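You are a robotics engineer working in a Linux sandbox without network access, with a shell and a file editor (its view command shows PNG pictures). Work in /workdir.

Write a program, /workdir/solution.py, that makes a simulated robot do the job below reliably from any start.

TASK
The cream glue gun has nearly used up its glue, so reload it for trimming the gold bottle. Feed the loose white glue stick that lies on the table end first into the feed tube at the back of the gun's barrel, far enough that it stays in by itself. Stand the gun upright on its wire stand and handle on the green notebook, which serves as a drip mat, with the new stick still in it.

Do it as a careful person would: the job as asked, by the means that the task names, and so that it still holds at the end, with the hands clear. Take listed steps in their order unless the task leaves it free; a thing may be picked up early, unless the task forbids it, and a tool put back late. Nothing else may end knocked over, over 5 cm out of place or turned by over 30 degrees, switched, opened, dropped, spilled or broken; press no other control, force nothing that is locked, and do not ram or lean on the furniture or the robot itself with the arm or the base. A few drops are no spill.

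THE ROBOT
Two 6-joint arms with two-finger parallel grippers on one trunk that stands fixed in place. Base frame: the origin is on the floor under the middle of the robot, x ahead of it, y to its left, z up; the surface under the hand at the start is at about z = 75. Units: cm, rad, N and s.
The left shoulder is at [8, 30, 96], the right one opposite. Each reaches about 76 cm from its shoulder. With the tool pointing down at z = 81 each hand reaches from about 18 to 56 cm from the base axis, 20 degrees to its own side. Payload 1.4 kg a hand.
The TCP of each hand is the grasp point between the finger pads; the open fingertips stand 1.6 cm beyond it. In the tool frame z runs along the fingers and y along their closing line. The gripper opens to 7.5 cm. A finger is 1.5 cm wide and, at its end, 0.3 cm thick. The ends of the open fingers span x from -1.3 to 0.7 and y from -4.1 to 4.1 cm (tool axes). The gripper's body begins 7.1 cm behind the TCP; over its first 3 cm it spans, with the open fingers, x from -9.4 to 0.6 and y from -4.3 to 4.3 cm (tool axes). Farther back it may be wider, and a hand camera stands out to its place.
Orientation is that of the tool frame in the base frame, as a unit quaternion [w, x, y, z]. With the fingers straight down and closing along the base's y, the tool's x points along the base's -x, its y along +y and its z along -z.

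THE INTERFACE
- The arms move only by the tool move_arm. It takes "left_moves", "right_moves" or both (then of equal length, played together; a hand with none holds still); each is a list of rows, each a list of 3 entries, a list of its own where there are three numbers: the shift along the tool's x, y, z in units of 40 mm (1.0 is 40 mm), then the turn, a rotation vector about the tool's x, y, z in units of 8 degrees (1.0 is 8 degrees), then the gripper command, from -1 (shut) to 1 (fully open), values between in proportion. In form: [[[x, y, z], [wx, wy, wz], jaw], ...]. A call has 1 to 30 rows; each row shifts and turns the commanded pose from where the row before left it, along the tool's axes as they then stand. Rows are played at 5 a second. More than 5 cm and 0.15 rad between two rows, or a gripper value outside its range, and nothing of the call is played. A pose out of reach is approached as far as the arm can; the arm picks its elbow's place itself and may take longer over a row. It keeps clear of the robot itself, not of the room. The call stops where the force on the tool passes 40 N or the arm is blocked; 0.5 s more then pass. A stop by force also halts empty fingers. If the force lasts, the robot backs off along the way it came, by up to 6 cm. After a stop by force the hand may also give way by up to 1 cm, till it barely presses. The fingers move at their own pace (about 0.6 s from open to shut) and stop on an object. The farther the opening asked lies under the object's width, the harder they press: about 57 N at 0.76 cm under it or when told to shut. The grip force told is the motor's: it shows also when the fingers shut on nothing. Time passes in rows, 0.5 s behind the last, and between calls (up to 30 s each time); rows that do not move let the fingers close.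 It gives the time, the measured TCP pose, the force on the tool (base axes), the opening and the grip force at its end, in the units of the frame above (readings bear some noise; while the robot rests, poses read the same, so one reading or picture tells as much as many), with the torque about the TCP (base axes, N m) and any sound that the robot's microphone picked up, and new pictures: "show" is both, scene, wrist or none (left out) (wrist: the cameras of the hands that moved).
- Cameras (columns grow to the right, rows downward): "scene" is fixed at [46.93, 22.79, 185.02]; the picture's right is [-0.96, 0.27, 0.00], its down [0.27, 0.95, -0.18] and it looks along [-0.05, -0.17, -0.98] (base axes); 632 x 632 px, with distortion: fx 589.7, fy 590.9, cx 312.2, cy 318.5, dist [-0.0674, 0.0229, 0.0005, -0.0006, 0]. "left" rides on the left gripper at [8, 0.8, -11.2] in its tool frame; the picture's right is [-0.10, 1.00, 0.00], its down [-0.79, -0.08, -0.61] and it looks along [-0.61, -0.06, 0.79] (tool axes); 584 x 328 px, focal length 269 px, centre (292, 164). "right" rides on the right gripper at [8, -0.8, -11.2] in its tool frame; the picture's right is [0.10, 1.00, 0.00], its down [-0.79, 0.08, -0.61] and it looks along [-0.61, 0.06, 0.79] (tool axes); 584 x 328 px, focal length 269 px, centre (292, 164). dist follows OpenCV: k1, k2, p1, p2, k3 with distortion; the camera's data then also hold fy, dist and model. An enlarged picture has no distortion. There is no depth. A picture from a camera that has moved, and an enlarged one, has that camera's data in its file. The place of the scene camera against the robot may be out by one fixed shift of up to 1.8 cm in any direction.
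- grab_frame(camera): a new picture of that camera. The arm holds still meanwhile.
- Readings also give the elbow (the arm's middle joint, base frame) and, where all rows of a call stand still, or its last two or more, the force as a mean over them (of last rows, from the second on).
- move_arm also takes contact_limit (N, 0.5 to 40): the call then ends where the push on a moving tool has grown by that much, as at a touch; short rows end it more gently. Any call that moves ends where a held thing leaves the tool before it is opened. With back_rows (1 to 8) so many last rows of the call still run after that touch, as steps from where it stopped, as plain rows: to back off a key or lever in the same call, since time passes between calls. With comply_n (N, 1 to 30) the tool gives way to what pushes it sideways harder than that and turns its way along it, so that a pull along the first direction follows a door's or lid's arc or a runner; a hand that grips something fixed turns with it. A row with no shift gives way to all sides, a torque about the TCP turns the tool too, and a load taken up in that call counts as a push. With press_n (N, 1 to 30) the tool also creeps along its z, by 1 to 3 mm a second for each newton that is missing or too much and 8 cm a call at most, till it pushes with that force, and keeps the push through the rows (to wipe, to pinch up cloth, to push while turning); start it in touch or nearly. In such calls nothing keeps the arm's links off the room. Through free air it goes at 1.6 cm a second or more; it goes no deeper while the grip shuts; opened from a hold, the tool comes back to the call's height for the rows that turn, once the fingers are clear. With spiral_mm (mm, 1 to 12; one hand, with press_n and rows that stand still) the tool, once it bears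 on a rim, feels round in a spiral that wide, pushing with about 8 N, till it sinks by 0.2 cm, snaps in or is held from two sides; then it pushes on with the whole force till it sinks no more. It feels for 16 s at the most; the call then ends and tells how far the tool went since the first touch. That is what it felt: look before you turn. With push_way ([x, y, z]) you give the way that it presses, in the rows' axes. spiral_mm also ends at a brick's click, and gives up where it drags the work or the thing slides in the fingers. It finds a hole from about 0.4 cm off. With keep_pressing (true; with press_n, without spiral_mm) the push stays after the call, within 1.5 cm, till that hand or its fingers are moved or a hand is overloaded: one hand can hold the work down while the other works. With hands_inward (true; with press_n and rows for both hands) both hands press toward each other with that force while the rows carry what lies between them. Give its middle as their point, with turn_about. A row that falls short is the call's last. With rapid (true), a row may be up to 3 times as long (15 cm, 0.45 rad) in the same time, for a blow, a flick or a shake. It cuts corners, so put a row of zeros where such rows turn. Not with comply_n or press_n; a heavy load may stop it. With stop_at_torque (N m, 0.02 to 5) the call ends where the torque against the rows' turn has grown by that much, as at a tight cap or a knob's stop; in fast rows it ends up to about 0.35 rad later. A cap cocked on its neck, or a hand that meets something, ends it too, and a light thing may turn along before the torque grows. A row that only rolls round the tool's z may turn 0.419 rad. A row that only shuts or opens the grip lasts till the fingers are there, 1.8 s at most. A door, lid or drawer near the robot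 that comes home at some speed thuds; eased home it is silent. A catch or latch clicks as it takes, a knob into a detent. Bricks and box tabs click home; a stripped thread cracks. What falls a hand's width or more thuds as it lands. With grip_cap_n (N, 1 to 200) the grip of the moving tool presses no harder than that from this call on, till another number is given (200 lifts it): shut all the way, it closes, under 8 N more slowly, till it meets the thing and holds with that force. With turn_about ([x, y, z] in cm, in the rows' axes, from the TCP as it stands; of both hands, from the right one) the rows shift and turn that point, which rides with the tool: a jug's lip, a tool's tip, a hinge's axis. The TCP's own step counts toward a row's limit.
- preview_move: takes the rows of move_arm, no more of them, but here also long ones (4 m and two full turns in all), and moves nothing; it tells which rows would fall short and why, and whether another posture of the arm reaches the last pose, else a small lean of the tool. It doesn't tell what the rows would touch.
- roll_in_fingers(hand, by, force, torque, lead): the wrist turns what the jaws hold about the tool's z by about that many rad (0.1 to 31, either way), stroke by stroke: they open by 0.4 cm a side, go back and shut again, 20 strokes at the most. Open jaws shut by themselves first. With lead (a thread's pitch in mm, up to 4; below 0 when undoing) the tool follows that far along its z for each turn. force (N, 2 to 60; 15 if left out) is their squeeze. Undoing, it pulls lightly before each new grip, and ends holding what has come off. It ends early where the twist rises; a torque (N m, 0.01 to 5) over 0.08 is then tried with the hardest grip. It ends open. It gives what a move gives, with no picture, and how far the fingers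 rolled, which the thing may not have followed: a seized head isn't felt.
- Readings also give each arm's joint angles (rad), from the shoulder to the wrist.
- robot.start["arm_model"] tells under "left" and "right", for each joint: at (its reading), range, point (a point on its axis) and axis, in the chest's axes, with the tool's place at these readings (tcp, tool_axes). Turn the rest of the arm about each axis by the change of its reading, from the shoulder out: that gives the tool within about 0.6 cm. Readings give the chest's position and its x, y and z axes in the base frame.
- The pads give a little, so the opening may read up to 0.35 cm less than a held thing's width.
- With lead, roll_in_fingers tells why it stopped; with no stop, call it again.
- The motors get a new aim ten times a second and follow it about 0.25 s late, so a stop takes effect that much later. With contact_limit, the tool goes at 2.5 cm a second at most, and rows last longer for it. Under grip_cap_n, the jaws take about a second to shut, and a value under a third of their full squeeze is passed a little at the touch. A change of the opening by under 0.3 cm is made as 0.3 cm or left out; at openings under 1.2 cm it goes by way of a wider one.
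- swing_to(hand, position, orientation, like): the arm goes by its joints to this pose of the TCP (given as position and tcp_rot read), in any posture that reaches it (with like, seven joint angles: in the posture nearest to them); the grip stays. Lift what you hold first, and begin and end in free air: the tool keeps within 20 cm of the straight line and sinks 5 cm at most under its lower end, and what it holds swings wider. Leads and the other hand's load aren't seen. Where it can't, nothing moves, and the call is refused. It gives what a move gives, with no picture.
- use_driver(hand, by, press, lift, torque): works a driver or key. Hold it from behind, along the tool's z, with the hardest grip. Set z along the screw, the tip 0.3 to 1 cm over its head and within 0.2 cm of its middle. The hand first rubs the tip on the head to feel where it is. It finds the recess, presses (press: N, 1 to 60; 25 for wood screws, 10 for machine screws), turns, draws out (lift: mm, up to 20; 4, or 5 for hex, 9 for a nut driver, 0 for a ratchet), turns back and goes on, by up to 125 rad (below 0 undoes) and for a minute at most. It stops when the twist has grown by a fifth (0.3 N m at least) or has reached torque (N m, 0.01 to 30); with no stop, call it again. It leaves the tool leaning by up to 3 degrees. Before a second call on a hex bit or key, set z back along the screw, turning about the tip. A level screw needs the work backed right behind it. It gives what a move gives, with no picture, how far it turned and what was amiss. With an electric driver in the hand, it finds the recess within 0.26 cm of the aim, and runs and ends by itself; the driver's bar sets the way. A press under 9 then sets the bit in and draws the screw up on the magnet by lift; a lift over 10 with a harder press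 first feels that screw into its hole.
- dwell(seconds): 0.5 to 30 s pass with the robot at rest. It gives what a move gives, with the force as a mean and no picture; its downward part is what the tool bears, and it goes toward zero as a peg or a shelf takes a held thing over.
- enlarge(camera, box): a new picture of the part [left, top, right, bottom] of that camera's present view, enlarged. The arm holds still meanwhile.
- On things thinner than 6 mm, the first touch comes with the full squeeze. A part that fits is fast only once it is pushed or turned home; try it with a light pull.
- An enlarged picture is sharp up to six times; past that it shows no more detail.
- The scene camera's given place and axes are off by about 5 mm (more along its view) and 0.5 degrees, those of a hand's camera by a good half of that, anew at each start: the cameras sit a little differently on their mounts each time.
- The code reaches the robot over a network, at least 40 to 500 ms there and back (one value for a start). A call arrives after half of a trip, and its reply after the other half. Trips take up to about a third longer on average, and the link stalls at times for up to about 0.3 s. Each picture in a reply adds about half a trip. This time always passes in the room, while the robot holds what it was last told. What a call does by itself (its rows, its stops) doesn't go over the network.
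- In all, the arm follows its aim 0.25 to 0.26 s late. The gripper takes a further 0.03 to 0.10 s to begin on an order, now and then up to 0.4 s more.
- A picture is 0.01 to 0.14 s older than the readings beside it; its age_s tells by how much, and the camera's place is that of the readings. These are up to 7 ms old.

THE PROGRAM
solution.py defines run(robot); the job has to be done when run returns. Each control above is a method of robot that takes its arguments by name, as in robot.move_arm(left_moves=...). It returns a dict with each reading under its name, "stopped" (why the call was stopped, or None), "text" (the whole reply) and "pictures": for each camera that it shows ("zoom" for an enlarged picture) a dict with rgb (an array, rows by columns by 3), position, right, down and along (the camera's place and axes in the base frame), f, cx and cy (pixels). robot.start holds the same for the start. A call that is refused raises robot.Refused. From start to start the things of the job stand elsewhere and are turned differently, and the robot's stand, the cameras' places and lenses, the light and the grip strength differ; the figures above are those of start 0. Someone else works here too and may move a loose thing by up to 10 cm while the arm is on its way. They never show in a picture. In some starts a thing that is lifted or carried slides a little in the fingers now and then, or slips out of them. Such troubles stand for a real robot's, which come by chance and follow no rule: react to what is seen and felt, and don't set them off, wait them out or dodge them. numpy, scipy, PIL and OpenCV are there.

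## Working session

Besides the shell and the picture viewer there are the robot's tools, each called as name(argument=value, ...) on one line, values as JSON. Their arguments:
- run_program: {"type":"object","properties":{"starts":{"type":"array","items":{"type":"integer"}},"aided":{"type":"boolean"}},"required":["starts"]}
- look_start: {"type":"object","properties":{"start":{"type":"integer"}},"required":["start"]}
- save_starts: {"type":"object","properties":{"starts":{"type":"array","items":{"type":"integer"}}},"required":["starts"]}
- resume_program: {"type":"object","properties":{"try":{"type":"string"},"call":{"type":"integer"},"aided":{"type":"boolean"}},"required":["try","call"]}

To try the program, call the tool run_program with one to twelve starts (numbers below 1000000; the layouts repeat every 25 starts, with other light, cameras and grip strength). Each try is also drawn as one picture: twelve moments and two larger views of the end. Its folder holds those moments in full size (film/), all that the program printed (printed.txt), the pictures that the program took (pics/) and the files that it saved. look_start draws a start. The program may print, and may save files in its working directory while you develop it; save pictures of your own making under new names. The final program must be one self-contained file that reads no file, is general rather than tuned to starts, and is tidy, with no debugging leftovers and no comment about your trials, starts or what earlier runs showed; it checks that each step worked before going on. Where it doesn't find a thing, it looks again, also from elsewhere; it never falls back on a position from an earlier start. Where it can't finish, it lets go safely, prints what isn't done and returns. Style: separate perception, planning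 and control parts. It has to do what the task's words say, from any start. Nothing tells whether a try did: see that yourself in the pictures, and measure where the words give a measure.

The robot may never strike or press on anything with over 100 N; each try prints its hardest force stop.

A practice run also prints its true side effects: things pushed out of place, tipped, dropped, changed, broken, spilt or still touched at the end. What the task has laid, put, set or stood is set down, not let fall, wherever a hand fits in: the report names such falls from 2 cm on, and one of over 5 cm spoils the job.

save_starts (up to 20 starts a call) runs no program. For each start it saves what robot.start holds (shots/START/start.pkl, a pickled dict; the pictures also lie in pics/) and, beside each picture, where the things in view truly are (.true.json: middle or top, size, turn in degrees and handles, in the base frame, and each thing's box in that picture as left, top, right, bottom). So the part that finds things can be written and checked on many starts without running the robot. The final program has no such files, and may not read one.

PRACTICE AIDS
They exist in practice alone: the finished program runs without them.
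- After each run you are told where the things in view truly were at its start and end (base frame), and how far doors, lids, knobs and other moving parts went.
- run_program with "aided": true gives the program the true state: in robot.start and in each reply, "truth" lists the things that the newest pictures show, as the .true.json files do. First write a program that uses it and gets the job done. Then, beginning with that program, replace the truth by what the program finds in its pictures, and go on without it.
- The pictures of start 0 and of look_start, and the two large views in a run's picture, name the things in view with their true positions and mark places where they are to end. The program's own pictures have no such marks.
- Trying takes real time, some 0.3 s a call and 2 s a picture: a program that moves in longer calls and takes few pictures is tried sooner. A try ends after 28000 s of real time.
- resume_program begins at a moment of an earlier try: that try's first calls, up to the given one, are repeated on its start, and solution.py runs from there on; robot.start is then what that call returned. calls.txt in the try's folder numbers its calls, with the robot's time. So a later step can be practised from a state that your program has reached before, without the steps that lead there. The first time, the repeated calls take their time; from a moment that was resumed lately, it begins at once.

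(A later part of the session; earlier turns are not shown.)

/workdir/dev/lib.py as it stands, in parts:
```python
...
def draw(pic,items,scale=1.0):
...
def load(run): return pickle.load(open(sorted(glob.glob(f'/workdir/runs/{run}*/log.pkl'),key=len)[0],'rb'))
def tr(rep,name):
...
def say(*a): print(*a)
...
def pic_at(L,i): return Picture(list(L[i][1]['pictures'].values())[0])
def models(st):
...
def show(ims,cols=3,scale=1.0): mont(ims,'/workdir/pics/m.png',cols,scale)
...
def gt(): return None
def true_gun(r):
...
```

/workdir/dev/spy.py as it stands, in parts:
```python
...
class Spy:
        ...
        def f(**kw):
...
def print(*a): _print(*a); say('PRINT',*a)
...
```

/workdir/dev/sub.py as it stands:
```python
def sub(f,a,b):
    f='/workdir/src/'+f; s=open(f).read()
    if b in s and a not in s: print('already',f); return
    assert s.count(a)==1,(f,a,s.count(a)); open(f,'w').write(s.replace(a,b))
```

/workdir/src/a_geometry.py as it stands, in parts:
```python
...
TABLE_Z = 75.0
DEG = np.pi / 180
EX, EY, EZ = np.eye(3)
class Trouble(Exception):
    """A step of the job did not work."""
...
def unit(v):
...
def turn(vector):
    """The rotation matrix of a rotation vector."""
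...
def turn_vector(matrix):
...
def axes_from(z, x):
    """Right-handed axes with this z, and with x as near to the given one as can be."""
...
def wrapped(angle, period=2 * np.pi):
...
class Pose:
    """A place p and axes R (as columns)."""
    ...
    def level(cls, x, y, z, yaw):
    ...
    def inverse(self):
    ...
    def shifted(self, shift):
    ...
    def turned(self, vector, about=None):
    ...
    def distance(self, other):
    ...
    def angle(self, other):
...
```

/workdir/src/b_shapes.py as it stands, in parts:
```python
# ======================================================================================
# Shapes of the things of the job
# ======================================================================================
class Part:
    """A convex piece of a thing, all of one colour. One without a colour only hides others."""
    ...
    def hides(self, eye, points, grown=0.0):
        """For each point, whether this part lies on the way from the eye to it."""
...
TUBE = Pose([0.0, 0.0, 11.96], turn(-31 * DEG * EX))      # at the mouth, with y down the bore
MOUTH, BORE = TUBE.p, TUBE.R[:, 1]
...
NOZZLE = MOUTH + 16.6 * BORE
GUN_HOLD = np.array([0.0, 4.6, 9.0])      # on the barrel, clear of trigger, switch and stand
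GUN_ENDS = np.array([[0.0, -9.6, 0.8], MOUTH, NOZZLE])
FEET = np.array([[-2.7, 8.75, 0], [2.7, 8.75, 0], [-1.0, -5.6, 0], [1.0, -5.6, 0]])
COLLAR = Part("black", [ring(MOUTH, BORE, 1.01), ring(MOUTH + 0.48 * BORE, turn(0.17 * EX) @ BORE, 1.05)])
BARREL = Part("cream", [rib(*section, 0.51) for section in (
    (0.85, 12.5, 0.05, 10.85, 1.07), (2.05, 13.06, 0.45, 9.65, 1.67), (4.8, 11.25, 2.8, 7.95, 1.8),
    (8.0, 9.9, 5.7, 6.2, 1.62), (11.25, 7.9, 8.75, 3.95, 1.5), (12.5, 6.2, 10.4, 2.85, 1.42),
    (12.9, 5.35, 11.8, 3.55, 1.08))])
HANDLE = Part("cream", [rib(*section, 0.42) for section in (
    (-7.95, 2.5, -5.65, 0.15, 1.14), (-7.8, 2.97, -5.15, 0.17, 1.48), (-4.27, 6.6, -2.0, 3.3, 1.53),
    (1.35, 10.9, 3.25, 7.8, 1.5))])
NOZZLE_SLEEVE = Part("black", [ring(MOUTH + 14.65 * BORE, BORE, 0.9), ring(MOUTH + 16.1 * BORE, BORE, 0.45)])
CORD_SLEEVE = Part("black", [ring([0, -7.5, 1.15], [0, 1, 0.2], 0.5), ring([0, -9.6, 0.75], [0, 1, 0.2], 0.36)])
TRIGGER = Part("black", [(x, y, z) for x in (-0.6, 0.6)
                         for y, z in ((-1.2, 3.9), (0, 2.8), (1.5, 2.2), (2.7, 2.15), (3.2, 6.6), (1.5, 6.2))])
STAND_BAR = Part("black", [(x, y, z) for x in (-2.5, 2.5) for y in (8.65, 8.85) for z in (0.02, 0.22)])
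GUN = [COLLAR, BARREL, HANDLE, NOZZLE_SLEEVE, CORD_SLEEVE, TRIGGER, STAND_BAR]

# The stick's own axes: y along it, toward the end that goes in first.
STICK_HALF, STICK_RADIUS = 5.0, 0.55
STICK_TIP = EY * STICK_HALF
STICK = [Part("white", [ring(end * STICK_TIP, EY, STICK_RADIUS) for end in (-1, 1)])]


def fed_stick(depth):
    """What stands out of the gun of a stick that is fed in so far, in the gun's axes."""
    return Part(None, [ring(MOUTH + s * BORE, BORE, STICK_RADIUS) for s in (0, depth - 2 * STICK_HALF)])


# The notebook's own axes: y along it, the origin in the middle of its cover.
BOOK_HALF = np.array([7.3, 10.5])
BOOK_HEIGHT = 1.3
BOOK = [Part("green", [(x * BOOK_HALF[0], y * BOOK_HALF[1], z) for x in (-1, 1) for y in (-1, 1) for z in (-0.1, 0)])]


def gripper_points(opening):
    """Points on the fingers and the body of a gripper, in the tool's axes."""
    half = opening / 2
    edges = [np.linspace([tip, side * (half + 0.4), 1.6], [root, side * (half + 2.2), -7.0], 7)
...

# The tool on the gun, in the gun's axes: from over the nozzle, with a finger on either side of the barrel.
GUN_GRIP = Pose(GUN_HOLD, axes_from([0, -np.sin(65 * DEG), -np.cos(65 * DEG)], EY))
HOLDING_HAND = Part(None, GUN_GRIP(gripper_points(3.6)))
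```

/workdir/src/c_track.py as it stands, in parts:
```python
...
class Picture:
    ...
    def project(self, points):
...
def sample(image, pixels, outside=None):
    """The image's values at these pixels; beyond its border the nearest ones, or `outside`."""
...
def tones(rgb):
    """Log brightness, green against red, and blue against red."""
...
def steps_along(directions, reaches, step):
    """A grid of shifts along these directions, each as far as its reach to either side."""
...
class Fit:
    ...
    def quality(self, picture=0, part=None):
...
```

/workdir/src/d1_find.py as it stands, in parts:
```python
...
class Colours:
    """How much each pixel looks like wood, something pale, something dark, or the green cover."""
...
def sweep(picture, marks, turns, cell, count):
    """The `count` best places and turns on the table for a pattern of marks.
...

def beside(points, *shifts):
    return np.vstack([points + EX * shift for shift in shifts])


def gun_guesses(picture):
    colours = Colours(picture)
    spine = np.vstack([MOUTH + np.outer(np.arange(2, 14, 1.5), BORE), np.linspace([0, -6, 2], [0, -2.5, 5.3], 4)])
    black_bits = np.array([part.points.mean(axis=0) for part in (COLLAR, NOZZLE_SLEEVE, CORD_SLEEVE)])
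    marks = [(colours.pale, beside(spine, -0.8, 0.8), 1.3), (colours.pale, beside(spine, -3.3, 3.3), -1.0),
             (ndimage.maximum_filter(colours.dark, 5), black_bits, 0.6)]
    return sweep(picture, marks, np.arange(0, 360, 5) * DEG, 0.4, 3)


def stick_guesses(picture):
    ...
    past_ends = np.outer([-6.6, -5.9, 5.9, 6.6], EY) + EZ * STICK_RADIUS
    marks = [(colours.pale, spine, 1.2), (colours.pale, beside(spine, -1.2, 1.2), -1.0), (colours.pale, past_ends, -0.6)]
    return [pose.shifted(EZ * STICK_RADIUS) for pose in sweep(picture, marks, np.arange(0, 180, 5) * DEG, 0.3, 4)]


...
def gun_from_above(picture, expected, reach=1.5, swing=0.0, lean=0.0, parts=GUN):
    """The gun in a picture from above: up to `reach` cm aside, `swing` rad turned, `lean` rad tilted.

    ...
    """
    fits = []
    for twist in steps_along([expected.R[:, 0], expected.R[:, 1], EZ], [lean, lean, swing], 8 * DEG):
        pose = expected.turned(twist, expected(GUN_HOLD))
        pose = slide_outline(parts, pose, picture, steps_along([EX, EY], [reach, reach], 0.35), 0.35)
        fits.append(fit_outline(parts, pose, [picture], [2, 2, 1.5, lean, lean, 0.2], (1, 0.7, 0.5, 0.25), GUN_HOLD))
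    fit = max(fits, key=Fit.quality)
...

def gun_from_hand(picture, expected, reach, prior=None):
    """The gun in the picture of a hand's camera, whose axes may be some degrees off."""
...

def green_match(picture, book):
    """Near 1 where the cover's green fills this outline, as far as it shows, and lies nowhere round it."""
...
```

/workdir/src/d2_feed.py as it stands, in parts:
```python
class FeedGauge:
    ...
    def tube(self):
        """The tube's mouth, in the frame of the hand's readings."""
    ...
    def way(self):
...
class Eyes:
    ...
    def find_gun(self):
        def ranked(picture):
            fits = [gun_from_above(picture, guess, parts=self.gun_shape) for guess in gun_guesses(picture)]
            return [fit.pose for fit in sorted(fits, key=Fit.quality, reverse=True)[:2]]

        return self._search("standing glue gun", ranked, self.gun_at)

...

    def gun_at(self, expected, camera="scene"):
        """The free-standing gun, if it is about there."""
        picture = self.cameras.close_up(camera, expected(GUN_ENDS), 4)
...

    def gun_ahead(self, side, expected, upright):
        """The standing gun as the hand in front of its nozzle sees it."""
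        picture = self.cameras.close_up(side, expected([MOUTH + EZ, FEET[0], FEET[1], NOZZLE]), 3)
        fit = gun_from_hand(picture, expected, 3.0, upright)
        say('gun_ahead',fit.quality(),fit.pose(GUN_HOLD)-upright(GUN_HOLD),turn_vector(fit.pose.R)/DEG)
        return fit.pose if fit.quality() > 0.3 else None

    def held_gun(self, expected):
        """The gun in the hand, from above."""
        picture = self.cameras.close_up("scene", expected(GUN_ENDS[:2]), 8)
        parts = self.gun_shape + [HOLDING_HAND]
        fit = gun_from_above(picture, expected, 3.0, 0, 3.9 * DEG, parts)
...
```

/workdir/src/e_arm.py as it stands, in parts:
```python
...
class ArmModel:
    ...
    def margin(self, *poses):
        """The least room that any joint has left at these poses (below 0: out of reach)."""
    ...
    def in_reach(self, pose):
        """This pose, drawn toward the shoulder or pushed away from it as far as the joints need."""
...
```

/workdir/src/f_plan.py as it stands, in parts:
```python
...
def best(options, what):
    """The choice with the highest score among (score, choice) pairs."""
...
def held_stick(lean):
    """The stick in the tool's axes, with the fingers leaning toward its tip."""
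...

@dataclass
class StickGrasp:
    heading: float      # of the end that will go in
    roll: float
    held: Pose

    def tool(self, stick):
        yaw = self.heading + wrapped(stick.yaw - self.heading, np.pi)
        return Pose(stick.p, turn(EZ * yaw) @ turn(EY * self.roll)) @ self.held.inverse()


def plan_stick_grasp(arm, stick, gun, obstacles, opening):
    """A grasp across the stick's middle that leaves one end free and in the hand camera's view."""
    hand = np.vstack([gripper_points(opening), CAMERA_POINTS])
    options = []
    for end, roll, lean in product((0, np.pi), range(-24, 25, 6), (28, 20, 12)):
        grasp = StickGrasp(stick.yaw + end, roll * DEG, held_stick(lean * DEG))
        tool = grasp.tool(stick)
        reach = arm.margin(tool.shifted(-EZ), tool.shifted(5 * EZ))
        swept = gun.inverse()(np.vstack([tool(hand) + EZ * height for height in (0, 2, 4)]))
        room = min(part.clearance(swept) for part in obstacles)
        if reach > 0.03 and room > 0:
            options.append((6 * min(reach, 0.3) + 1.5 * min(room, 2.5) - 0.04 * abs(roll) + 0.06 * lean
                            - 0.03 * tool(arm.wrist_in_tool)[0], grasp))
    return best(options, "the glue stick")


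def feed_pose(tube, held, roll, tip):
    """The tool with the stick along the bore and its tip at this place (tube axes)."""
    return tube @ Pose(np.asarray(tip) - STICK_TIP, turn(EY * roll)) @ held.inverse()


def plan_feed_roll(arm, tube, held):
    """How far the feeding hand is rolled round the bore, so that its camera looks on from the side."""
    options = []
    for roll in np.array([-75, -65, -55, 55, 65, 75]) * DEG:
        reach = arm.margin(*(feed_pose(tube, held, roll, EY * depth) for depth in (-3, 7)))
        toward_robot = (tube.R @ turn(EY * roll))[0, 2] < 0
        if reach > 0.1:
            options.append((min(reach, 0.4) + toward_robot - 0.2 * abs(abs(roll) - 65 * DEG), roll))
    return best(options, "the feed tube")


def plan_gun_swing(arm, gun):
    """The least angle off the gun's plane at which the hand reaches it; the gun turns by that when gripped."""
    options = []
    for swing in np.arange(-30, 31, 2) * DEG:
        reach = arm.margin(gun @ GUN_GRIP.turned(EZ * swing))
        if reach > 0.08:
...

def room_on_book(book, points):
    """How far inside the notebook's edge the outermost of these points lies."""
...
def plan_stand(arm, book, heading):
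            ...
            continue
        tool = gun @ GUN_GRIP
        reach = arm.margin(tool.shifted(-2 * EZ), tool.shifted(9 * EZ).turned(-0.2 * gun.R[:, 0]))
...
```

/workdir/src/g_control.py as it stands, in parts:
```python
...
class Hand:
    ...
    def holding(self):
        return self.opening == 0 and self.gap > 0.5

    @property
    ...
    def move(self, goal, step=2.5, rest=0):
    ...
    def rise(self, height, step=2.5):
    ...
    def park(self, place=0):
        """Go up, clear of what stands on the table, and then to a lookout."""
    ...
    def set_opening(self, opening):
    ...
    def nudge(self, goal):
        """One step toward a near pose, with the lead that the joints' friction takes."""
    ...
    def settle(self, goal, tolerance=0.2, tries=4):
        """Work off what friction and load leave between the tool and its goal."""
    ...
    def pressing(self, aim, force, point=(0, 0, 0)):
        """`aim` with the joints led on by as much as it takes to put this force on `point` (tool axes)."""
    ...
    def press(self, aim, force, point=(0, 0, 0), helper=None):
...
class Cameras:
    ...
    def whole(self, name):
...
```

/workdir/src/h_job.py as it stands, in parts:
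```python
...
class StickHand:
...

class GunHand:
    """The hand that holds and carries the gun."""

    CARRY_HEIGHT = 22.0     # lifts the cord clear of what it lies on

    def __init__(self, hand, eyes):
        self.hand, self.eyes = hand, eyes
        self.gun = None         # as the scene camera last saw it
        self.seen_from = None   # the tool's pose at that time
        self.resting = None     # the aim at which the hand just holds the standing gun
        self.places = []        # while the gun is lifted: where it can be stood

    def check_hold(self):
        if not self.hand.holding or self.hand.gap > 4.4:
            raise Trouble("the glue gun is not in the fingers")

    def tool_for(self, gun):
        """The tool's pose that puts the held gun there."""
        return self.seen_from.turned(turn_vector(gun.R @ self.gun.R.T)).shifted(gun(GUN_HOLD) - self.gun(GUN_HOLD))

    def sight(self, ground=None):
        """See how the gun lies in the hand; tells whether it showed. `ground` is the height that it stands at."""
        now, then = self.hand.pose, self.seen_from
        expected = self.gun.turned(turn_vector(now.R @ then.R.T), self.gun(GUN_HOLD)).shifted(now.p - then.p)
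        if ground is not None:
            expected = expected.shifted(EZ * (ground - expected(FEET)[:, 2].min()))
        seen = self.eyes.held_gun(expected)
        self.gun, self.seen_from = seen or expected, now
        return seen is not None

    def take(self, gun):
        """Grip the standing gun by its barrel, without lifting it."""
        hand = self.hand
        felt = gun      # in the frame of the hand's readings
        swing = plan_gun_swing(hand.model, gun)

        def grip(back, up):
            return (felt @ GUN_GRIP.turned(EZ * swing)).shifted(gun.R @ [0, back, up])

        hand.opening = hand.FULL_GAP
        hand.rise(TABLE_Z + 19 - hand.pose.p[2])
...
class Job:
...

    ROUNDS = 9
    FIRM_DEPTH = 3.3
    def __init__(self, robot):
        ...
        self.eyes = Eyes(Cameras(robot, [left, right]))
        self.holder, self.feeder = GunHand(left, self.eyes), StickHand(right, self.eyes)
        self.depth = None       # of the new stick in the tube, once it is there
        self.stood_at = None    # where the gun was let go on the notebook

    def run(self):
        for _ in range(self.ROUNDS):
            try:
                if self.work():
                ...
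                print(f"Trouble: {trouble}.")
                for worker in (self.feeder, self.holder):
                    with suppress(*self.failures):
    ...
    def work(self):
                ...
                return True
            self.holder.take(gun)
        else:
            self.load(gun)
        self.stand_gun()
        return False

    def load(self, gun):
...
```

```bash
cd /workdir; cp -r src /tmp/src_016; mkdir -p bak; cp -r src bak/src_016; cd dev; cat > p1.py <<'E'
from sub import sub
# ---- shapes
sub('b_shapes.py','''GUN = [COLLAR, BARREL, HANDLE, NOZZLE_SLEEVE, CORD_SLEEVE, TRIGGER, STAND_BAR]
''','''GUN = [COLLAR, BARREL, HANDLE, NOZZLE_SLEEVE, CORD_SLEEVE, TRIGGER, STAND_BAR]

# How the gun can rest on level ground, with its middle over the origin.
STANDING = Pose([0, -2.4, 0])
FALLEN = [Pose([6 * side, -2.4, 2.2], turn(0.02 * EX) @ turn(-93 * DEG * side * EY)) for side in (1, -1)]


def stands(gun):
    return gun.tilt < 45 * DEG


def underside(gun):
    """The height of the gun's lowest point."""
    return min(gun(part.points)[:, 2].min() for part in GUN)


def at_rest(gun, ground):
    """The gun as it would settle on ground of this height."""
    posture = max([STANDING, *FALLEN], key=lambda pose: pose.R[2] @ gun.R[2])
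    return Pose.level(*(gun @ posture.inverse()).p[:2], ground, gun.yaw) @ posture

''')
sub('b_shapes.py','''
# The tool on the gun, in the gun's axes: from over the nozzle, with a finger on either side of the barrel.
GUN_GRIP = Pose(GUN_HOLD, axes_from([0, -np.sin(65 * DEG), -np.cos(65 * DEG)], EY))
HOLDING_HAND = Part(None, GUN_GRIP(gripper_points(3.6)))
''','''

@dataclass
class GunGrip:
    """A way to hold the gun, in the gun's axes."""

    tool: Pose
    width: float            # of what the fingers shut on
    opening: float          # of the fingers as they come and go
    way_in: np.ndarray      # points to where the hand comes from
    way_out: np.ndarray     # takes the open fingers off the gun
    most_swing: float       # how far askew the hand may come; the gun turns by that as it is gripped

    @property
    def hand(self):
        return Part(None, self.tool(gripper_points(self.width)))


# From over the nozzle of the standing gun, with a finger on either side of the barrel.
TOP_GRIP = GunGrip(Pose(GUN_HOLD, axes_from([0, -np.sin(65 * DEG), -np.cos(65 * DEG)], EY)), 3.45, 7.5,
                   np.array([0, 1, 0.25]), np.array([0, 2.7, 9.3]), 30 * DEG)

# The bare stretches of barrel and handle, with y toward their free ends, and how thick they are.
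BARE_BARREL = TUBE @ Pose([0, 9.6, 0.2]), 4.4
BARE_HANDLE = Pose([0, -4.5, 3.5], turn(-135 * DEG * EX)), 3.9


def side_grip(gun, stretch, lean, roll):
    """Across a stretch of the fallen gun from above, leaning toward its free end and rolled round it."""
    (middle, width), side = stretch, np.sign(gun.R[2, 0])
    tool = middle @ Pose(0.6 * side * EX, turn(-side * roll * EY) @ turn(side * lean * EZ) @ axes_from(-side * EX, EY))
    return GunGrip(tool, width, width + 2, -tool.R[:, 2], -7 * tool.R[:, 2], 8 * DEG)
''')
# ---- perception
sub('d1_find.py','''def beside(points, *shifts):
    return np.vstack([points + EX * shift for shift in shifts])


def gun_guesses(picture):
    colours = Colours(picture)
    spine = np.vstack([MOUTH + np.outer(np.arange(2, 14, 1.5), BORE), np.linspace([0, -6, 2], [0, -2.5, 5.3], 4)])
    black_bits = np.array([part.points.mean(axis=0) for part in (COLLAR, NOZZLE_SLEEVE, CORD_SLEEVE)])
    marks = [(colours.pale, beside(spine, -0.8, 0.8), 1.3), (colours.pale, beside(spine, -3.3, 3.3), -1.0),
             (ndimage.maximum_filter(colours.dark, 5), black_bits, 0.6)]
    return sweep(picture, marks, np.arange(0, 360, 5) * DEG, 0.4, 3)
''','''def beside(distance, *lines):
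    """Points so far to either side of these rows of points."""
    return np.vstack([line + side * distance * unit(np.cross(line[-1] - line[0], EZ))
                      for line in lines for side in (-1, 1)])


def gun_guesses(picture, posture):
    colours = Colours(picture)
    limbs = posture(MOUTH + np.outer(np.arange(2, 14, 1.5), BORE)), posture(np.linspace([0, -6, 2], [0, -2.5, 5.3], 4))
    black_bits = posture([part.points.mean(axis=0) for part in (COLLAR, NOZZLE_SLEEVE, CORD_SLEEVE)])
    marks = [(colours.pale, beside(0.8, *limbs), 1.3), (colours.pale, beside(3.3, *limbs), -1.0),
             (ndimage.maximum_filter(colours.dark, 5), black_bits, 0.6)]
    return [place @ posture for place in sweep(picture, marks, np.arange(0, 360, 5) * DEG, 0.4, 3)]
''')
sub('d1_find.py','beside(spine, -1.2, 1.2)','beside(1.2, spine)')
sub('d1_find.py','''    fits = []
    for twist in steps_along([expected.R[:, 0], expected.R[:, 1], EZ], [lean, lean, swing], 8 * DEG):''','''    freedom = np.sqrt(np.square([[2, 2, 1.5], [lean, lean, 0.2]]) @ expected.R ** 2).ravel()
    fits = []
    for twist in steps_along(turn(EZ * expected.yaw).T, [lean, lean, swing], 8 * DEG):''')
sub('d1_find.py','[picture], [2, 2, 1.5, lean, lean, 0.2], (1','[picture], freedom, (1')
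sub('d1_find.py','''def green_match(picture, book):''','''def barest(picture, spots, gun, parts):
    """The first of these spots with the least but wood and the gun itself round it."""
    wood = Colours(picture).wood.astype(np.float32)

    def clutter(spot):
        points = spot + steps_along([EX, EY], [13, 13], 1)
        own = np.any([part.hides(gun.inverse()(picture.pose.p), gun.inverse()(points), 1.0) for part in parts], axis=0)
        return np.sum(~own & (sample(wood, picture.project(points)) < 0.5)) // 20

    return min(spots, key=clutter)


def green_match(picture, book):''')
sub('d2_feed.py','''            fits = [gun_from_above(picture, guess, parts=self.gun_shape) for guess in gun_guesses(picture)]
''','''            fits = [gun_from_above(picture, guess, parts=self.gun_shape)
                    for posture in (STANDING, *FALLEN) for guess in gun_guesses(picture, posture)]
''')
sub('d2_feed.py','"standing glue gun"','"glue gun"')
sub('d2_feed.py','''    def gun_at(self, expected, camera="scene"):
        """The free-standing gun, if it is about there."""''','''    def find_free_spot(self, gun):
        """A place for the gun near the robot, where both hands reach it."""
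        spots = [np.array([42, y, TABLE_Z]) for y in (2, -1, 5, -4, 8, -7, -10)]
        return barest(self.cameras.whole("scene"), spots, gun, self.gun_shape)

    def gun_at(self, expected, camera="scene"):
        """The gun at rest, if it is about there."""''')
sub('d2_feed.py','''    def gun_ahead(self, side, expected, upright):
        """The standing gun as the hand in front of its nozzle sees it."""
        picture = self.cameras.close_up(side, expected([MOUTH + EZ, FEET[0], FEET[1], NOZZLE]), 3)
        fit = gun_from_hand(picture, expected, 3.0, upright)
        say('gun_ahead',fit.quality(),fit.pose(GUN_HOLD)-upright(GUN_HOLD),turn_vector(fit.pose.R)/DEG)''','''    def gun_ahead(self, side, expected, from_above):
        """The gun as the hand that comes to take it sees it."""
        picture = self.cameras.close_up(side, expected([MOUTH + EZ, NOZZLE, *FEET]), 3)
        fit = gun_from_hand(picture, expected, 3.0, from_above)
        say('gun_ahead',fit.quality(),fit.pose(GUN_HOLD)-from_above(GUN_HOLD),turn_vector(fit.pose.R@from_above.R.T)/DEG)''')
sub('d2_feed.py','''    def held_gun(self, expected):
        """The gun in the hand, from above."""
        picture = self.cameras.close_up("scene", expected(GUN_ENDS[:2]), 8)
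        parts = self.gun_shape + [HOLDING_HAND]''','''    def held_gun(self, expected, grip):
        """The gun in the hand, from above."""
        picture = self.cameras.close_up("scene", expected(GUN_ENDS), 6)
        parts = self.gun_shape + [grip.hand]''')
# ---- planning
sub('f_plan.py','''def plan_gun_swing(arm, gun):
    """The least angle off the gun's plane at which the hand reaches it; the gun turns by that when gripped."""
    options = []
    for swing in np.arange(-30, 31, 2) * DEG:
        reach = arm.margin(gun @ GUN_GRIP.turned(EZ * swing))''','''def plan_gun_swing(arm, gun, grip):
    """How far askew the hand has to come to reach the gun."""
    options = []
    for swing in np.linspace(-grip.most_swing, grip.most_swing, 31):
        reach = arm.margin((gun @ grip.tool).turned(EZ * swing))''')
sub('f_plan.py','tool = gun @ GUN_GRIP','tool = gun @ TOP_GRIP.tool')
sub('f_plan.py','''def room_on_book(book, points):''','''def ease(arm, gun, grip):
    """The room that the joints have for taking or leaving the gun there; more than 0.3 rad is no better."""
    tool = gun @ grip.tool
    return min(arm.margin(tool, tool.shifted(4 * EZ)), 0.3)


def headings_at(spot, posture):
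    return [Pose.level(*spot, yaw) @ posture for yaw in np.arange(0, 360, 10) * DEG]


def turn_cost(gun, place):
    """Each turn of the gun drags its cord about."""
    return 0.06 * abs(wrapped(place.yaw - gun.yaw))


def plan_righting(arm, other_arm, gun, spot):
    """The next move for a fallen gun: the arm, its grip, and the place at `spot` where the gun is put.

    `arm` stands it up if it can. Otherwise either arm first lays it where that can be done.
    """
    righting = side_grip(gun, BARE_BARREL, -10 * DEG, 15 * DEG)
    if ease(arm, gun, righting) > 0.15:
        takes, then, posture = [(arm, righting)], TOP_GRIP, STANDING
    else:
        grips = [side_grip(gun, stretch, lean * DEG, roll * DEG)
                 for stretch, lean, roll in product((BARE_BARREL, BARE_HANDLE), (10, 25, 40), (0, -15, 15))]
        takes, then, posture = product((arm, other_arm), grips), righting, FALLEN[int(gun.R[2, 0] < 0)]
    places = [(ease(arm, place, then), place) for place in headings_at(spot, posture)]
    options = []
    for taker, grip in takes:
        taking = ease(taker, gun, grip)
        for going_on, place in places:
            if min(taking, going_on) > 0.05:
                room = min(taking, ease(taker, place, grip), going_on)
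                if room > 0.05:
                    options.append((room - turn_cost(gun, place), (taker, grip, place)))
    return best(options, "the fallen glue gun")


def ease_of_feeding(arm, gun):
    """The room that the joints have for feeding a stick into the gun where it stands."""
    return max((reach for reach, _ in feed_rolls(arm, gun @ TUBE, held_stick(28 * DEG))), default=0.0)


def plan_feed_place(holding_arm, feeding_arm, gun, spot):
    """How to stand the gun at `spot` so that it can be held and fed."""
    rooms = [(min(ease(holding_arm, place, TOP_GRIP), ease_of_feeding(feeding_arm, place)), place)
             for place in headings_at(spot, STANDING)]
    return best([(room - turn_cost(gun, place), place) for room, place in rooms if room > 0.1], "the feed tube")


def room_on_book(book, points):''')
sub('f_plan.py','''def plan_feed_roll(arm, tube, held):
    """How far the feeding hand is rolled round the bore, so that its camera looks on from the side."""
    options = []
    for roll in np.array([-75, -65, -55, 55, 65, 75]) * DEG:
        reach = arm.margin(*(feed_pose(tube, held, roll, EY * depth) for depth in (-3, 7)))
        toward_robot = (tube.R @ turn(EY * roll))[0, 2] < 0
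        if reach > 0.1:
            options.append((min(reach, 0.4) + toward_robot - 0.2 * abs(abs(roll) - 65 * DEG), roll))
    return best(options, "the feed tube")
''','''def feed_rolls(arm, tube, held):
    """Rolls of the feeding hand round the bore at which its camera looks on from the side, with the joints' room."""
    for roll in np.array([-75, -65, -55, 55, 65, 75]) * DEG:
        reach = arm.margin(*(feed_pose(tube, held, roll, EY * depth) for depth in (-3, 7)))
        if reach > 0.1:
            yield reach, roll


def plan_feed_roll(arm, tube, held):
    options = []
    for reach, roll in feed_rolls(arm, tube, held):
        toward_robot = (tube.R @ turn(EY * roll))[0, 2] < 0
        options.append((min(reach, 0.4) + toward_robot - 0.2 * abs(abs(roll) - 65 * DEG), roll))
    return best(options, "the feed tube")
''')
E
python3 p1.py
python3 - <<'E'
s=open('/workdir/src/h_job.py').read()
a=s.index('class GunHand:')
new='''class GunHand:
    """A hand that holds and carries the gun."""

    CARRY_HEIGHT = 22.0     # lifts the cord clear of what it lies on

    def __init__(self, hand, eyes):
        self.hand, self.eyes = hand, eyes
        self.grip = None
        self.gun = None         # as the scene camera last saw it
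        self.seen_from = None   # the tool's pose at that time
        self.resting = None     # the aim at which the hand just holds the gun on the ground
        self.places = []        # while the gun is lifted: where it can be put down

    def check_hold(self):
        if not self.hand.holding:
            raise Trouble("the glue gun has slipped out of the fingers")

    def tool_for(self, gun):
        """The tool's pose that puts the held gun there."""
        hold = self.grip.tool.p
        return self.seen_from.turned(turn_vector(gun.R @ self.gun.R.T)).shifted(gun(hold) - self.gun(hold))

    def sight(self, ground=None):
        """See how the gun lies in the hand; tells whether it showed. `ground` is the height that it rests at."""
        now, then = self.hand.pose, self.seen_from
        expected = self.gun.turned(turn_vector(now.R @ then.R.T), self.gun(self.grip.tool.p)).shifted(now.p - then.p)
        if ground is not None:
            expected = expected.shifted(EZ * (ground - underside(expected)))
        seen = self.eyes.held_gun(expected, self.grip)
        self.gun, self.seen_from = seen or expected, now
        return seen is not None

    def take(self, gun, grip):
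        """Grip the gun where it rests, without lifting it."""
        hand, hold = self.hand, grip.tool.p
        felt = gun      # in the frame of the hand's readings
        swing = plan_gun_swing(hand.model, gun, grip)
        self.gun, self.grip = gun, grip

        def tool(back):
            return (felt @ grip.tool).turned(EZ * swing).shifted(back * gun.R @ grip.way_in)

        hand.opening = grip.opening
        hand.rise(TABLE_Z + 19 - hand.pose.p[2])
        hand.move(hand.model.in_reach(tool(12).shifted(5 * EZ)))
        for back in (12, 6):
            short_of_it = hand.model.in_reach(tool(back))
            hand.move(short_of_it)
            hand.settle(short_of_it, tolerance=0.4)
            ahead = need(self.eyes.gun_ahead(hand.side, felt, gun), "the glue gun is not where it was")
            felt = gun.shifted(ahead(hold) - gun(hold))
            swing = plan_gun_swing(hand.model, felt, grip)
        hand.move(tool(0), 1.5)
        hand.settle(tool(0))
        self.seen_from = hand.pose
        if not self.sight(underside(gun)) or self.gun.distance(gun) > 1.5:
            raise Trouble("the glue gun is not where it was")
        hand.set_opening(grip.width + 0.9)
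        hand.set_opening(0)
        say('gripped',hand.gap)
        if abs(hand.gap - grip.width) > 0.6:
            raise Trouble("the fingers did not shut squarely on the gun")
        self.gun = gun.turned(EZ * swing, gun(hold))
        self.straighten(underside(gun))

    def straighten(self, ground):
        """Turn the hand until the gun rests squarely on the ground, which has this height."""
        for turns_left in (3, 2, 1, 0):
            seen = self.sight(ground)
            settled = at_rest(self.gun, ground)
            if not seen or not turns_left or self.gun.angle(settled) < 3 * DEG:
                break
            self.hand.nudge(self.tool_for(settled))
        self.resting = self.hand.aim

    def bracing(self, force):
        """This hand and its aim for holding against a push; the table takes a part of it."""
        return self.hand, self.hand.pressing(self.resting, 0.6 * force * [1, 1, 0])

    def lift(self):
        """Take the gun off the ground, and make sure that the grip is as good as it was."""
        gap = self.hand.gap
        self.places = [at_rest(self.gun, underside(self.gun))]
        self.hand.rise(9, 2.0)
        say('lifted',gap,self.hand.gap,gt())
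        self.check_hold()
        if self.hand.gap < gap - 0.4:
            raise Trouble("the glue gun has slid in the fingers")

    def carry_to(self, place):
        """Bring the lifted gun over this place, the higher the farther it has to go and turn."""
        hand, tool = self.hand, self.tool_for(place)
        self.places[1:] = [place]
        height = min(self.CARRY_HEIGHT, 7 + np.linalg.norm((tool.p - hand.pose.p)[:2]) + 7 * tool.angle(hand.pose))
        top = Pose([*hand.aim.p[:2], tool.p[2] + height], hand.aim.R)
        for pose in (top, tool.shifted(EZ * height), tool.shifted(EZ * 9)):
            hand.move(hand.model.in_reach(pose), 2.0)
            self.check_hold()
        self._hover(place)

    def _hover(self, place):
        """Hold the gun squarely a little over its place, however it hangs in the fingers."""
        goal = place.shifted(3.5 * EZ)
        for _ in range(4):
            seen = self.sight()
            offset = np.linalg.norm(self.gun(FEET) - goal(FEET), axis=1).max()
            if seen and self.gun.angle(goal) < 3 * DEG and offset < 0.8:
                return
            self.hand.settle(self.tool_for(goal), tolerance=0.3, tries=3)
            self.check_hold()

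    def lower(self, place):
        """Let the gun down until what is under it bears it."""
        hand = self.hand
        goal = tool = self.tool_for(place)
        for _ in range(20):
            height = hand.pose.p[2]
            hand.nudge(Pose([*goal.p[:2], height - 0.7], goal.R))
            self.check_hold()
            touches = height - hand.pose.p[2] < 0.3
            say('lower',hand.pose.p-tool.p,hand.push,gt())
            if touches and hand.push[2] < -2.5 and goal is not tool:
                break
            goal = hand.pose if touches else tool
        if abs(hand.pose.p[2] - tool.p[2]) > 3.5:
            raise Trouble("the gun did not come to rest at the height of its place")
        self.straighten(underside(place))

    def shift_to(self, place):
        self.lift()
        self.carry_to(place)
        self.lower(place)
        self.places = []

    def let_go(self):
        """Take the strain off the resting gun, open the fingers and draw them off it."""
        hand = self.hand
        self.places = []
        if hand.holding:
            hand.press(hand.pose, -1.5 * EZ)
            hand.set_opening(hand.gap + 0.6)
        elif hand.opening == 0:
            hand.rise(3, 1.2)
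        hand.set_opening(self.grip.opening)
        if hand.pose.p[2] < TABLE_Z + 16:
            hand.move(hand.model.in_reach(hand.aim.shifted(self.gun.R @ self.grip.way_out)), 1.2)
        self.grip = None
        hand.park()

    def retire(self):
        """Put the gun on the nearest known place if it is lifted, and take the hand out of the way."""
        if self.grip is None:
            return
        if self.hand.holding and self.places:
            place = min(self.places, key=self.hand.pose.distance)
            with suppress(Trouble):
                self.carry_to(place)
                self.lower(place)
        self.let_go()


'''
b=s.index('# ======================================================================================\n# The job')
s=s[:a]+new+s[b:]
open('/workdir/src/h_job.py','w').write(s)
E
cat > p2.py <<'E'
from sub import sub
sub('h_job.py','''        self.holder, self.feeder = GunHand(left, self.eyes), StickHand(right, self.eyes)
''','''        self.holder, self.helper = GunHand(left, self.eyes), GunHand(right, self.eyes)
        self.feeder = StickHand(right, self.eyes)
''')
sub('h_job.py','for worker in (self.feeder, self.holder):','for worker in (self.helper, self.feeder, self.holder):')
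sub('h_job.py','''        self.stood_at = None
        self.depth = self.depth and''','''        self.stood_at = None
        if not stands(gun):
            self.right_gun(gun)
            return False
        self.depth = self.depth and''')
sub('h_job.py','''            self.holder.take(gun)
        else:
            self.load(gun)
        self.stand_gun()
        return False
''','''            self.holder.take(gun, TOP_GRIP)
        else:
            self.load(gun)
        self.stand_gun()
        return False

    def right_gun(self, gun):
        """Stand the fallen gun up, or lay it where that can be done."""
        arm, other_arm = self.holder.hand.model, self.helper.hand.model
        taker, grip, place = plan_righting(arm, other_arm, gun, self.eyes.find_free_spot(gun))
        say('righting',taker is arm,grip.tool.p,grip.tool.R[:,2],place.p,place.yaw/DEG,place.tilt/DEG)
        worker = self.holder if taker is arm else self.helper
        worker.take(gun, grip)
        worker.shift_to(place)
        worker.let_go()
''')
sub('h_job.py','''            holder.take(gun)
        else:
            holder.take(gun)
            feeder.pick(holder.gun, GUN + [HOLDING_HAND])
''','''            holder.take(gun, TOP_GRIP)
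        else:
            holder.take(gun, TOP_GRIP)
            feeder.pick(holder.gun, GUN + [TOP_GRIP.hand])
        if ease_of_feeding(feeder.hand.model, holder.gun) < 0.15:
            spot = self.eyes.find_free_spot(gun)
            holder.shift_to(plan_feed_place(holder.hand.model, feeder.hand.model, gun, spot))
''')
sub('h_job.py','ROUNDS = 9','ROUNDS = 12')
sub('g_control.py','''        return self.opening == 0 and self.gap > 0.5
''','''        return self.opening == 0 and self.gap > 0.5
''')
E
python3 p2.py; cd ..; dev/mk.sh dev/none.py; cd dev; cat > t45.py <<'E'
from lib import *
L=load('016_start29'); Ms=models(L[0][1]); g=true_gun(L[83][1])
pic=pic_at(L,86); t=time.time()
fits=[gun_from_above(pic,q,parts=GUN+[fed_stick(3.9)]) for po in (STANDING,*FALLEN) for q in gun_guesses(pic,po)]
print(time.time()-t,[(round(f.quality(),2),round(f.quality(part=0),2)) for f in fits]); f=max(fits,key=Fit.quality); print(f.pose.p,g.p,f.pose.angle(g)/DEG,underside(f.pose))
z=pic_at(L,87); f2=gun_from_above(z,f.pose,2,8*DEG,parts=GUN+[fed_stick(3.9)]); print(f2.quality(),f2.quality(part=0),f2.pose.angle(g)/DEG)
spots=[np.array([42, y, TABLE_Z]) for y in (2, -1, 5, -4, 8, -7, -10)]; spot=barest(pic,spots,f.pose,GUN+[fed_stick(3.9)]); print(spot)
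im=draw(pic,[(GUN,f.pose)])
for u in pic.project(spot+steps_along([EX,EY],[13,13],13)): cv2.circle(im,tuple(map(int,u)),2,(0,255,255),-1)
show([im,draw(z,[(GUN,f2.pose)])],2)
for k,po in enumerate(FALLEN):
  for pos in ((45,-10),(55,-10),(62,-10),(70,-10),(45,12),(60,12),(45,32),(60,32),(68,32),(60,45)):
    row='';t=time.time()
    for y in np.arange(-60,181,15)*DEG:
        gun=Pose.level(*pos,75,y)@po
        try:
            a,gr,pl=plan_righting(*Ms,gun,spot); row+='S' if stands(pl) else ('L' if a is Ms[0] else 'R') if ease(Ms[0],pl,side_grip(gun,BARE_BARREL,-10*DEG,15*DEG))>.2 else '?'
        except Trouble: row+='.'
    print(k,pos,row,round((time.time()-t)/17,1))
print([ (y,round(ease_of_feeding(Ms[1],Pose.level(x,-7.3,75,y*DEG)@STANDING),2)) for x in (42,52,62) for y in (-20,0,20,40,60,90)])
E
python3 t45.py
```

```text
1.5314595699310303 [(0.19, 0.0), (0.16, 0.24), (0.14, 0.0), (0.56, 0.09), (0.15, 0.0), (0.13, 0.0), (0.15, 0.0), (0.13, 0.0), (0.15, 0.47)]
[59.35 -9.15 77.15] [58.75 -8.78 77.2 ] 0.6078148637853145 74.91539255781187
0.5630358322961168 0.6488500880097741 0.6839421828278094
[42.  2. 75.]
0 (45, -10) RRSSSSLLLLLLLLRRR 0.1
0 (55, -10) RRRSLLLLLLLLLRRRR 0.1
0 (62, -10) RRRR..LLLRRRRRRRR 0.1
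0 (70, -10) R........??RRR?.. 0.1
0 (45, 12) RRRRSSSSSSSLLLLLL 0.1
0 (60, 12) RR..SSSSLLLLLLLL? 0.1
0 (45, 32) ???..SSSSSSSSSLLL 0.1
0 (60, 32) ???..SSSSSLLLLLLL 0.1
0 (68, 32) .....SSLLLLLLLLL. 0.1
0 (60, 45) ???...SSSSLLLLLLL 0.1
1 (45, -10) RLLLLLLLLSSSSRRRR 0.1
1 (55, -10) RRRLLLLLLLLRSRRRR 0.1
1 (62, -10) RRRRRRRLLLRRRRRRR 0.1
1 (70, -10) RRRRR...RRRRRR... 0.1
1 (45, 12) LLLLLLLSSSSSSSRRR 0.1
1 (60, 12) RRRLLLLLLLLSSSS.. 0.1
1 (45, 32) .SLLLLLSSSSSSSSS. 0.1
1 (60, 32) ...LLLLLLLLSSSSS. 0.1
1 (68, 32) .....LLLLLLLLLSS. 0.1
1 (60, 45) .....LLLLLLLLSSSS 0.1
[(-20, np.float64(0.3)), (0, np.float64(0.54)), (20, np.float64(0.66)), (40, np.float64(0.82)), (60, np.float64(0.81)), (90, 0.0), (-20, np.float64(0.56)), (0, np.float64(0.76)), (20, np.float64(0.97)), (40, np.float64(0.88)), (60, 0.0), (90, 0.0), (-20, np.float64(0.68)), (0, np.float64(0.9)), (20, np.float64(0.97)), (40, 0.0), (60, 0.0), (90, 0.0)]
```

View /workdir/pics/m.png

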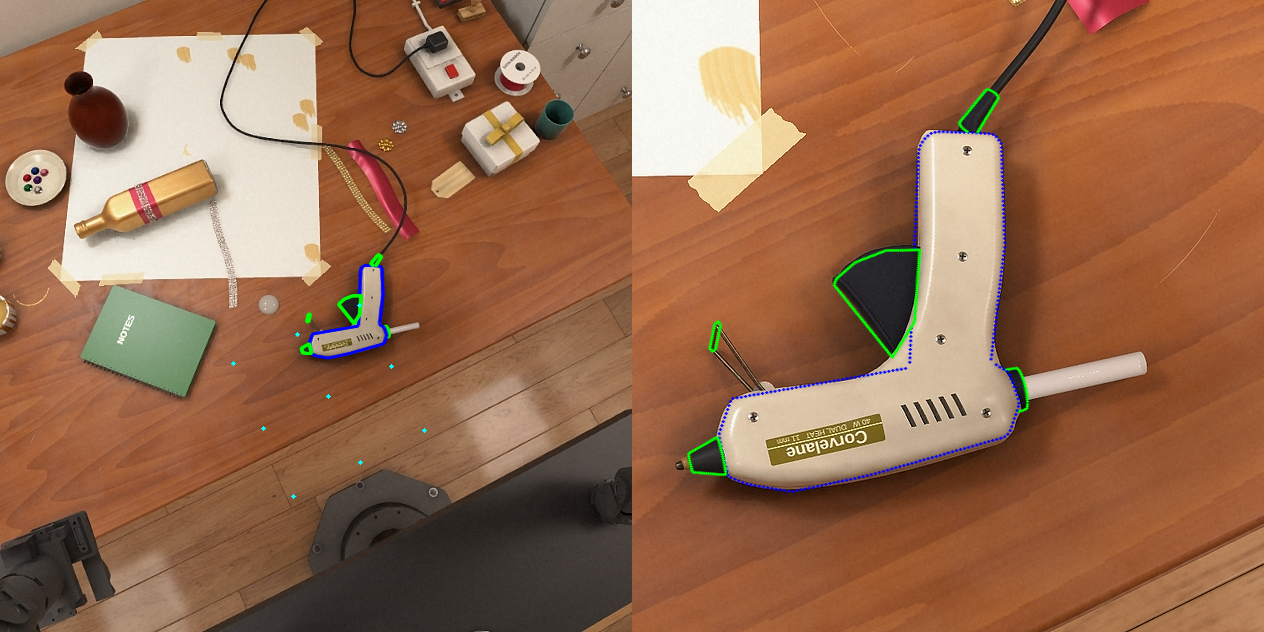

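```bash
cd /workdir; sed -n '83,88p' runs/016_start29/calls.txt | cut -c1-150
```

```text
83 85.3 s move_arm
84 86.5 s move_arm
85 91.7 s move_arm
86 91.8 s grab_frame
87 92.3 s enlarge
88 92.7 s enlarge
```

```bash
cd /workdir/dev; cat > t46.py <<'E'
from lib import *
ims=[]
for d in sorted(glob.glob('../runs/016*')):
    L=pickle.load(open(d+'/log.pkl','rb')); i=[i for i,(n,r) in enumerate(L) if n=='grab_frame:scene'][-1]
    pic=pic_at(L,i); tone=tones(cv2.GaussianBlur(pic.rgb.astype(np.float32),(0,0),1.5))
    G=np.stack([*np.meshgrid(np.arange(75,22,-.25),np.arange(35,-35,-.25),indexing='ij')],-1); G=np.concatenate([G,np.full(G.shape[:2]+(1,),75)],-1)
    t=sample(tone,pic.project(G)); gx=tr(L[0][1],'glue gun')['centre'][0]
    ref=np.median(sample(tone,pic.project(np.array([gx,-7,75])+steps_along([EX,EY],[12,12],1))),axis=0)
    dist=np.abs(t[...,1]-ref[1])
    im=sample(pic.rgb,pic.project(G)).copy(); im[dist>0.1]=im[dist>0.1]//2+np.array([0,0,127],np.uint8)
    ims.append(im)
show(ims,4)
E
python3 t46.py
```

```text
(no output)
```

View /workdir/pics/m.png

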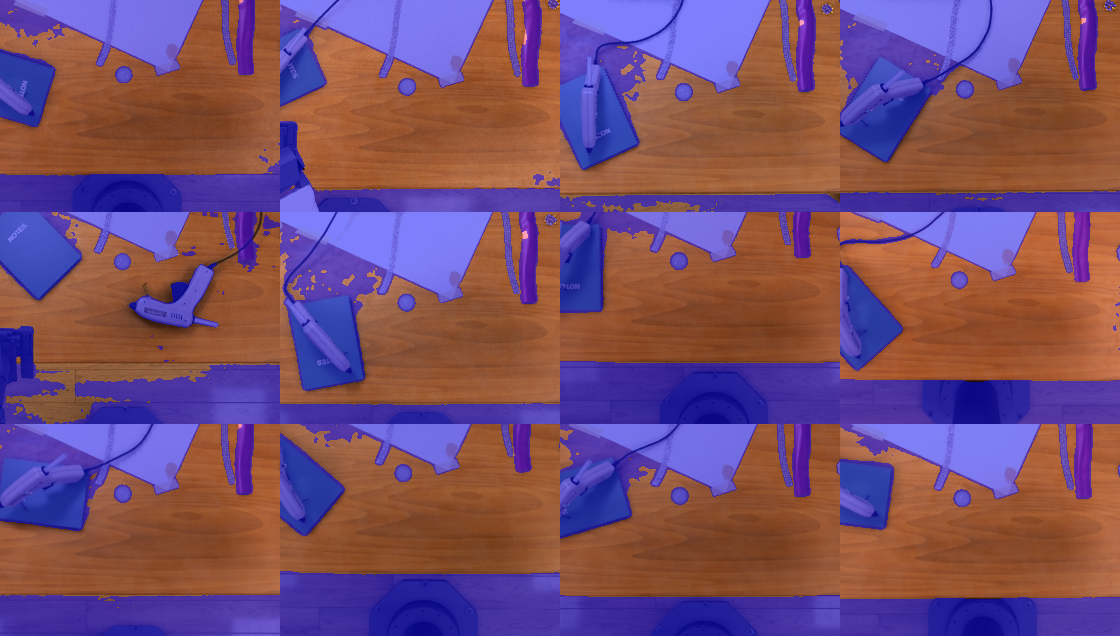

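```bash
cd /workdir/dev; cat > p3.py <<'E'
from sub import sub
sub('d1_find.py','''def barest(picture, spots, gun, parts):
    """The first of these spots with the least but wood and the gun itself round it."""''','''def barest(picture, spots, gun, parts):
    """Those of these spots that have the least round them but wood and the gun itself."""''')
sub('d1_find.py','''        return np.sum(~own & (sample(wood, picture.project(points)) < 0.5)) // 20

    return min(spots, key=clutter)
''','''        return np.mean(~own & (sample(wood, picture.project(points)) < 0.5))

    shares = np.array([clutter(spot) for spot in spots])
    return spots[shares < shares.min() + 0.03]
''')
sub('d2_feed.py','''    def find_free_spot(self, gun):
        """A place for the gun near the robot, where both hands reach it."""
        spots = [np.array([42, y, TABLE_Z]) for y in (2, -1, 5, -4, 8, -7, -10)]
''','''    def find_free_spots(self, gun, near):
        """Spots on the table for the gun, at most a hand's width from this place."""
        spots = np.array([*near.p[:2], TABLE_Z]) + steps_along([EX, EY], [10, 10], 5)
''')
sub('f_plan.py','''def headings_at(spot, posture):
    return [Pose.level(*spot, yaw) @ posture for yaw in np.arange(0, 360, 10) * DEG]
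''','''def places_at(spots, posture):
    return [Pose.level(*spot, yaw) @ posture for spot in spots for yaw in np.arange(0, 360, 10) * DEG]
''')
sub('f_plan.py','''def plan_righting(arm, other_arm, gun, spot):
    """The next move for a fallen gun: the arm, its grip, and the place at `spot` where the gun is put.''','''def plan_righting(arm, other_arm, gun, spots):
    """The next move for a fallen gun: the arm, its grip, and the place where the gun is put.''')
sub('f_plan.py','for place in headings_at(spot, posture)]','for place in places_at(spots, posture)]')
sub('f_plan.py','''def plan_feed_place(holding_arm, feeding_arm, gun, spot):
    """How to stand the gun at `spot` so that it can be held and fed."""''','''def plan_feed_place(holding_arm, feeding_arm, gun, spots):
    """Where to stand the gun so that it can be held and fed."""''')
sub('f_plan.py','headings_at(spot, STANDING)','places_at(spots, STANDING)')
sub('h_job.py','''        self.depth = None       # of the new stick''','''        self.found_at = None    # where the gun was at first
        self.depth = None       # of the new stick''')
sub('h_job.py','''        self.stood_at = None
        if not stands(gun):''','''        self.found_at, self.stood_at = self.found_at or gun, None
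        if not stands(gun):''')
sub('h_job.py','self.eyes.find_free_spot(gun))','self.eyes.find_free_spots(gun, self.found_at))')
sub('h_job.py','''            spot = self.eyes.find_free_spot(gun)
            holder.shift_to(plan_feed_place(holder.hand.model, feeder.hand.model, gun, spot))''','''            spots = self.eyes.find_free_spots(gun, self.found_at)
            holder.shift_to(plan_feed_place(holder.hand.model, feeder.hand.model, gun, spots))''')
sub('d2_feed.py','np.array([*near.p[:2], TABLE_Z])','np.array([*near(GUN_HOLD)[:2], TABLE_Z])')
E
python3 p3.py; cat > t45.py <<'E'
from lib import *
L=load('016_start29'); Ms=models(L[0][1]); g=true_gun(L[83][1]); g0=true_gun(L[0][1])
pic=pic_at(L,86)
spots=np.array([*g0(GUN_HOLD)[:2],75])+steps_along([EX, EY], [10, 10], 5); spots=barest(pic,spots,g,GUN+[fed_stick(3.9)]); print(spots[:,:2].tolist())
for k,po in enumerate(FALLEN):
  R=side_grip(po,BARE_BARREL,-10*DEG,15*DEG)
  print([max((round(ease(Ms[0],p,R),2),round(p.yaw/DEG)) for p in places_at([s],po)) for s in spots])
  for pos in ((55,-10),(62,-10),(70,-10),(60,12),(60,32),(68,32)):
    row='';t=time.time()
    for y in np.arange(-60,181,15)*DEG:
        gun=Pose.level(*pos,75,y)@po
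        try:
            a,gr,pl=plan_righting(*Ms,gun,spots); row+='S' if stands(pl) else ('L' if a is Ms[0] else 'R') if ease(Ms[0],pl,R)>.2 else '?'
        except Trouble: row+='.'
    print(k,pos,row,round((time.time()-t)/17,1))
a,gr,pl=plan_righting(*Ms,g,spots); print(a is Ms[0],gr,pl.p,pl.yaw/DEG,pl.tilt/DEG)
E
python3 t45.py | sed 's/np.float64//g'
cat > r1.py <<'E'
def run(robot):
    job=Job(robot); job.depth=3.9; job.eyes.gun_shape=GUN+[fed_stick(3.9)]; job.found_at=Pose.level(62.6,-10,75,0)
    job.run()
E
cd ..; dev/mk.sh dev/r1.py
```

```text
[[52.0, -15.030000000000001], [52.0, -10.030000000000001], [52.0, -5.030000000000001], [52.0, -0.030000000000001137]]
[((0.02), -30), (0.3, -10), ((0.3), 20), (0.3, 30)]
0 (55, -10) RRRSLLLLLLLLL.... 0.2
0 (62, -10) RRRR..LLLL....... 0.2
0 (70, -10) ?................ 0.1
0 (60, 12) R?..SSSSLLLLLLLL. 0.2
0 (60, 32) .....SSSSSLLLLLLL 0.2
0 (68, 32) .....SSLLLLLLLLL. 0.2
[((0.04), 130), (0.3, 120), (0.3, 120), (0.3, 120)]
1 (55, -10) ???LLLLLLLLRSRRRR 0.3
1 (62, -10) ......RLLLRRRRRRR 0.2
1 (70, -10) ........RRRRRR... 0.1
1 (60, 12) ...LLLLLLLLSSSS.. 0.2
1 (60, 32) ...LLLLLLLLSSSSS. 0.2
1 (68, 32) .....LLLLLLLLLSS. 0.2
True GunGrip(tool=<lib.Pose object at 0x7f9018335af0>, width=4.4, opening=6.4, way_in=array([0.95, 0.28, 0.13]), way_out=array([6.66, 1.96, 0.9 ]), most_swing=0.13962634015954636) [58.46 -0.23 77.2 ] 19.999999999999996 92.99939947126964
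```

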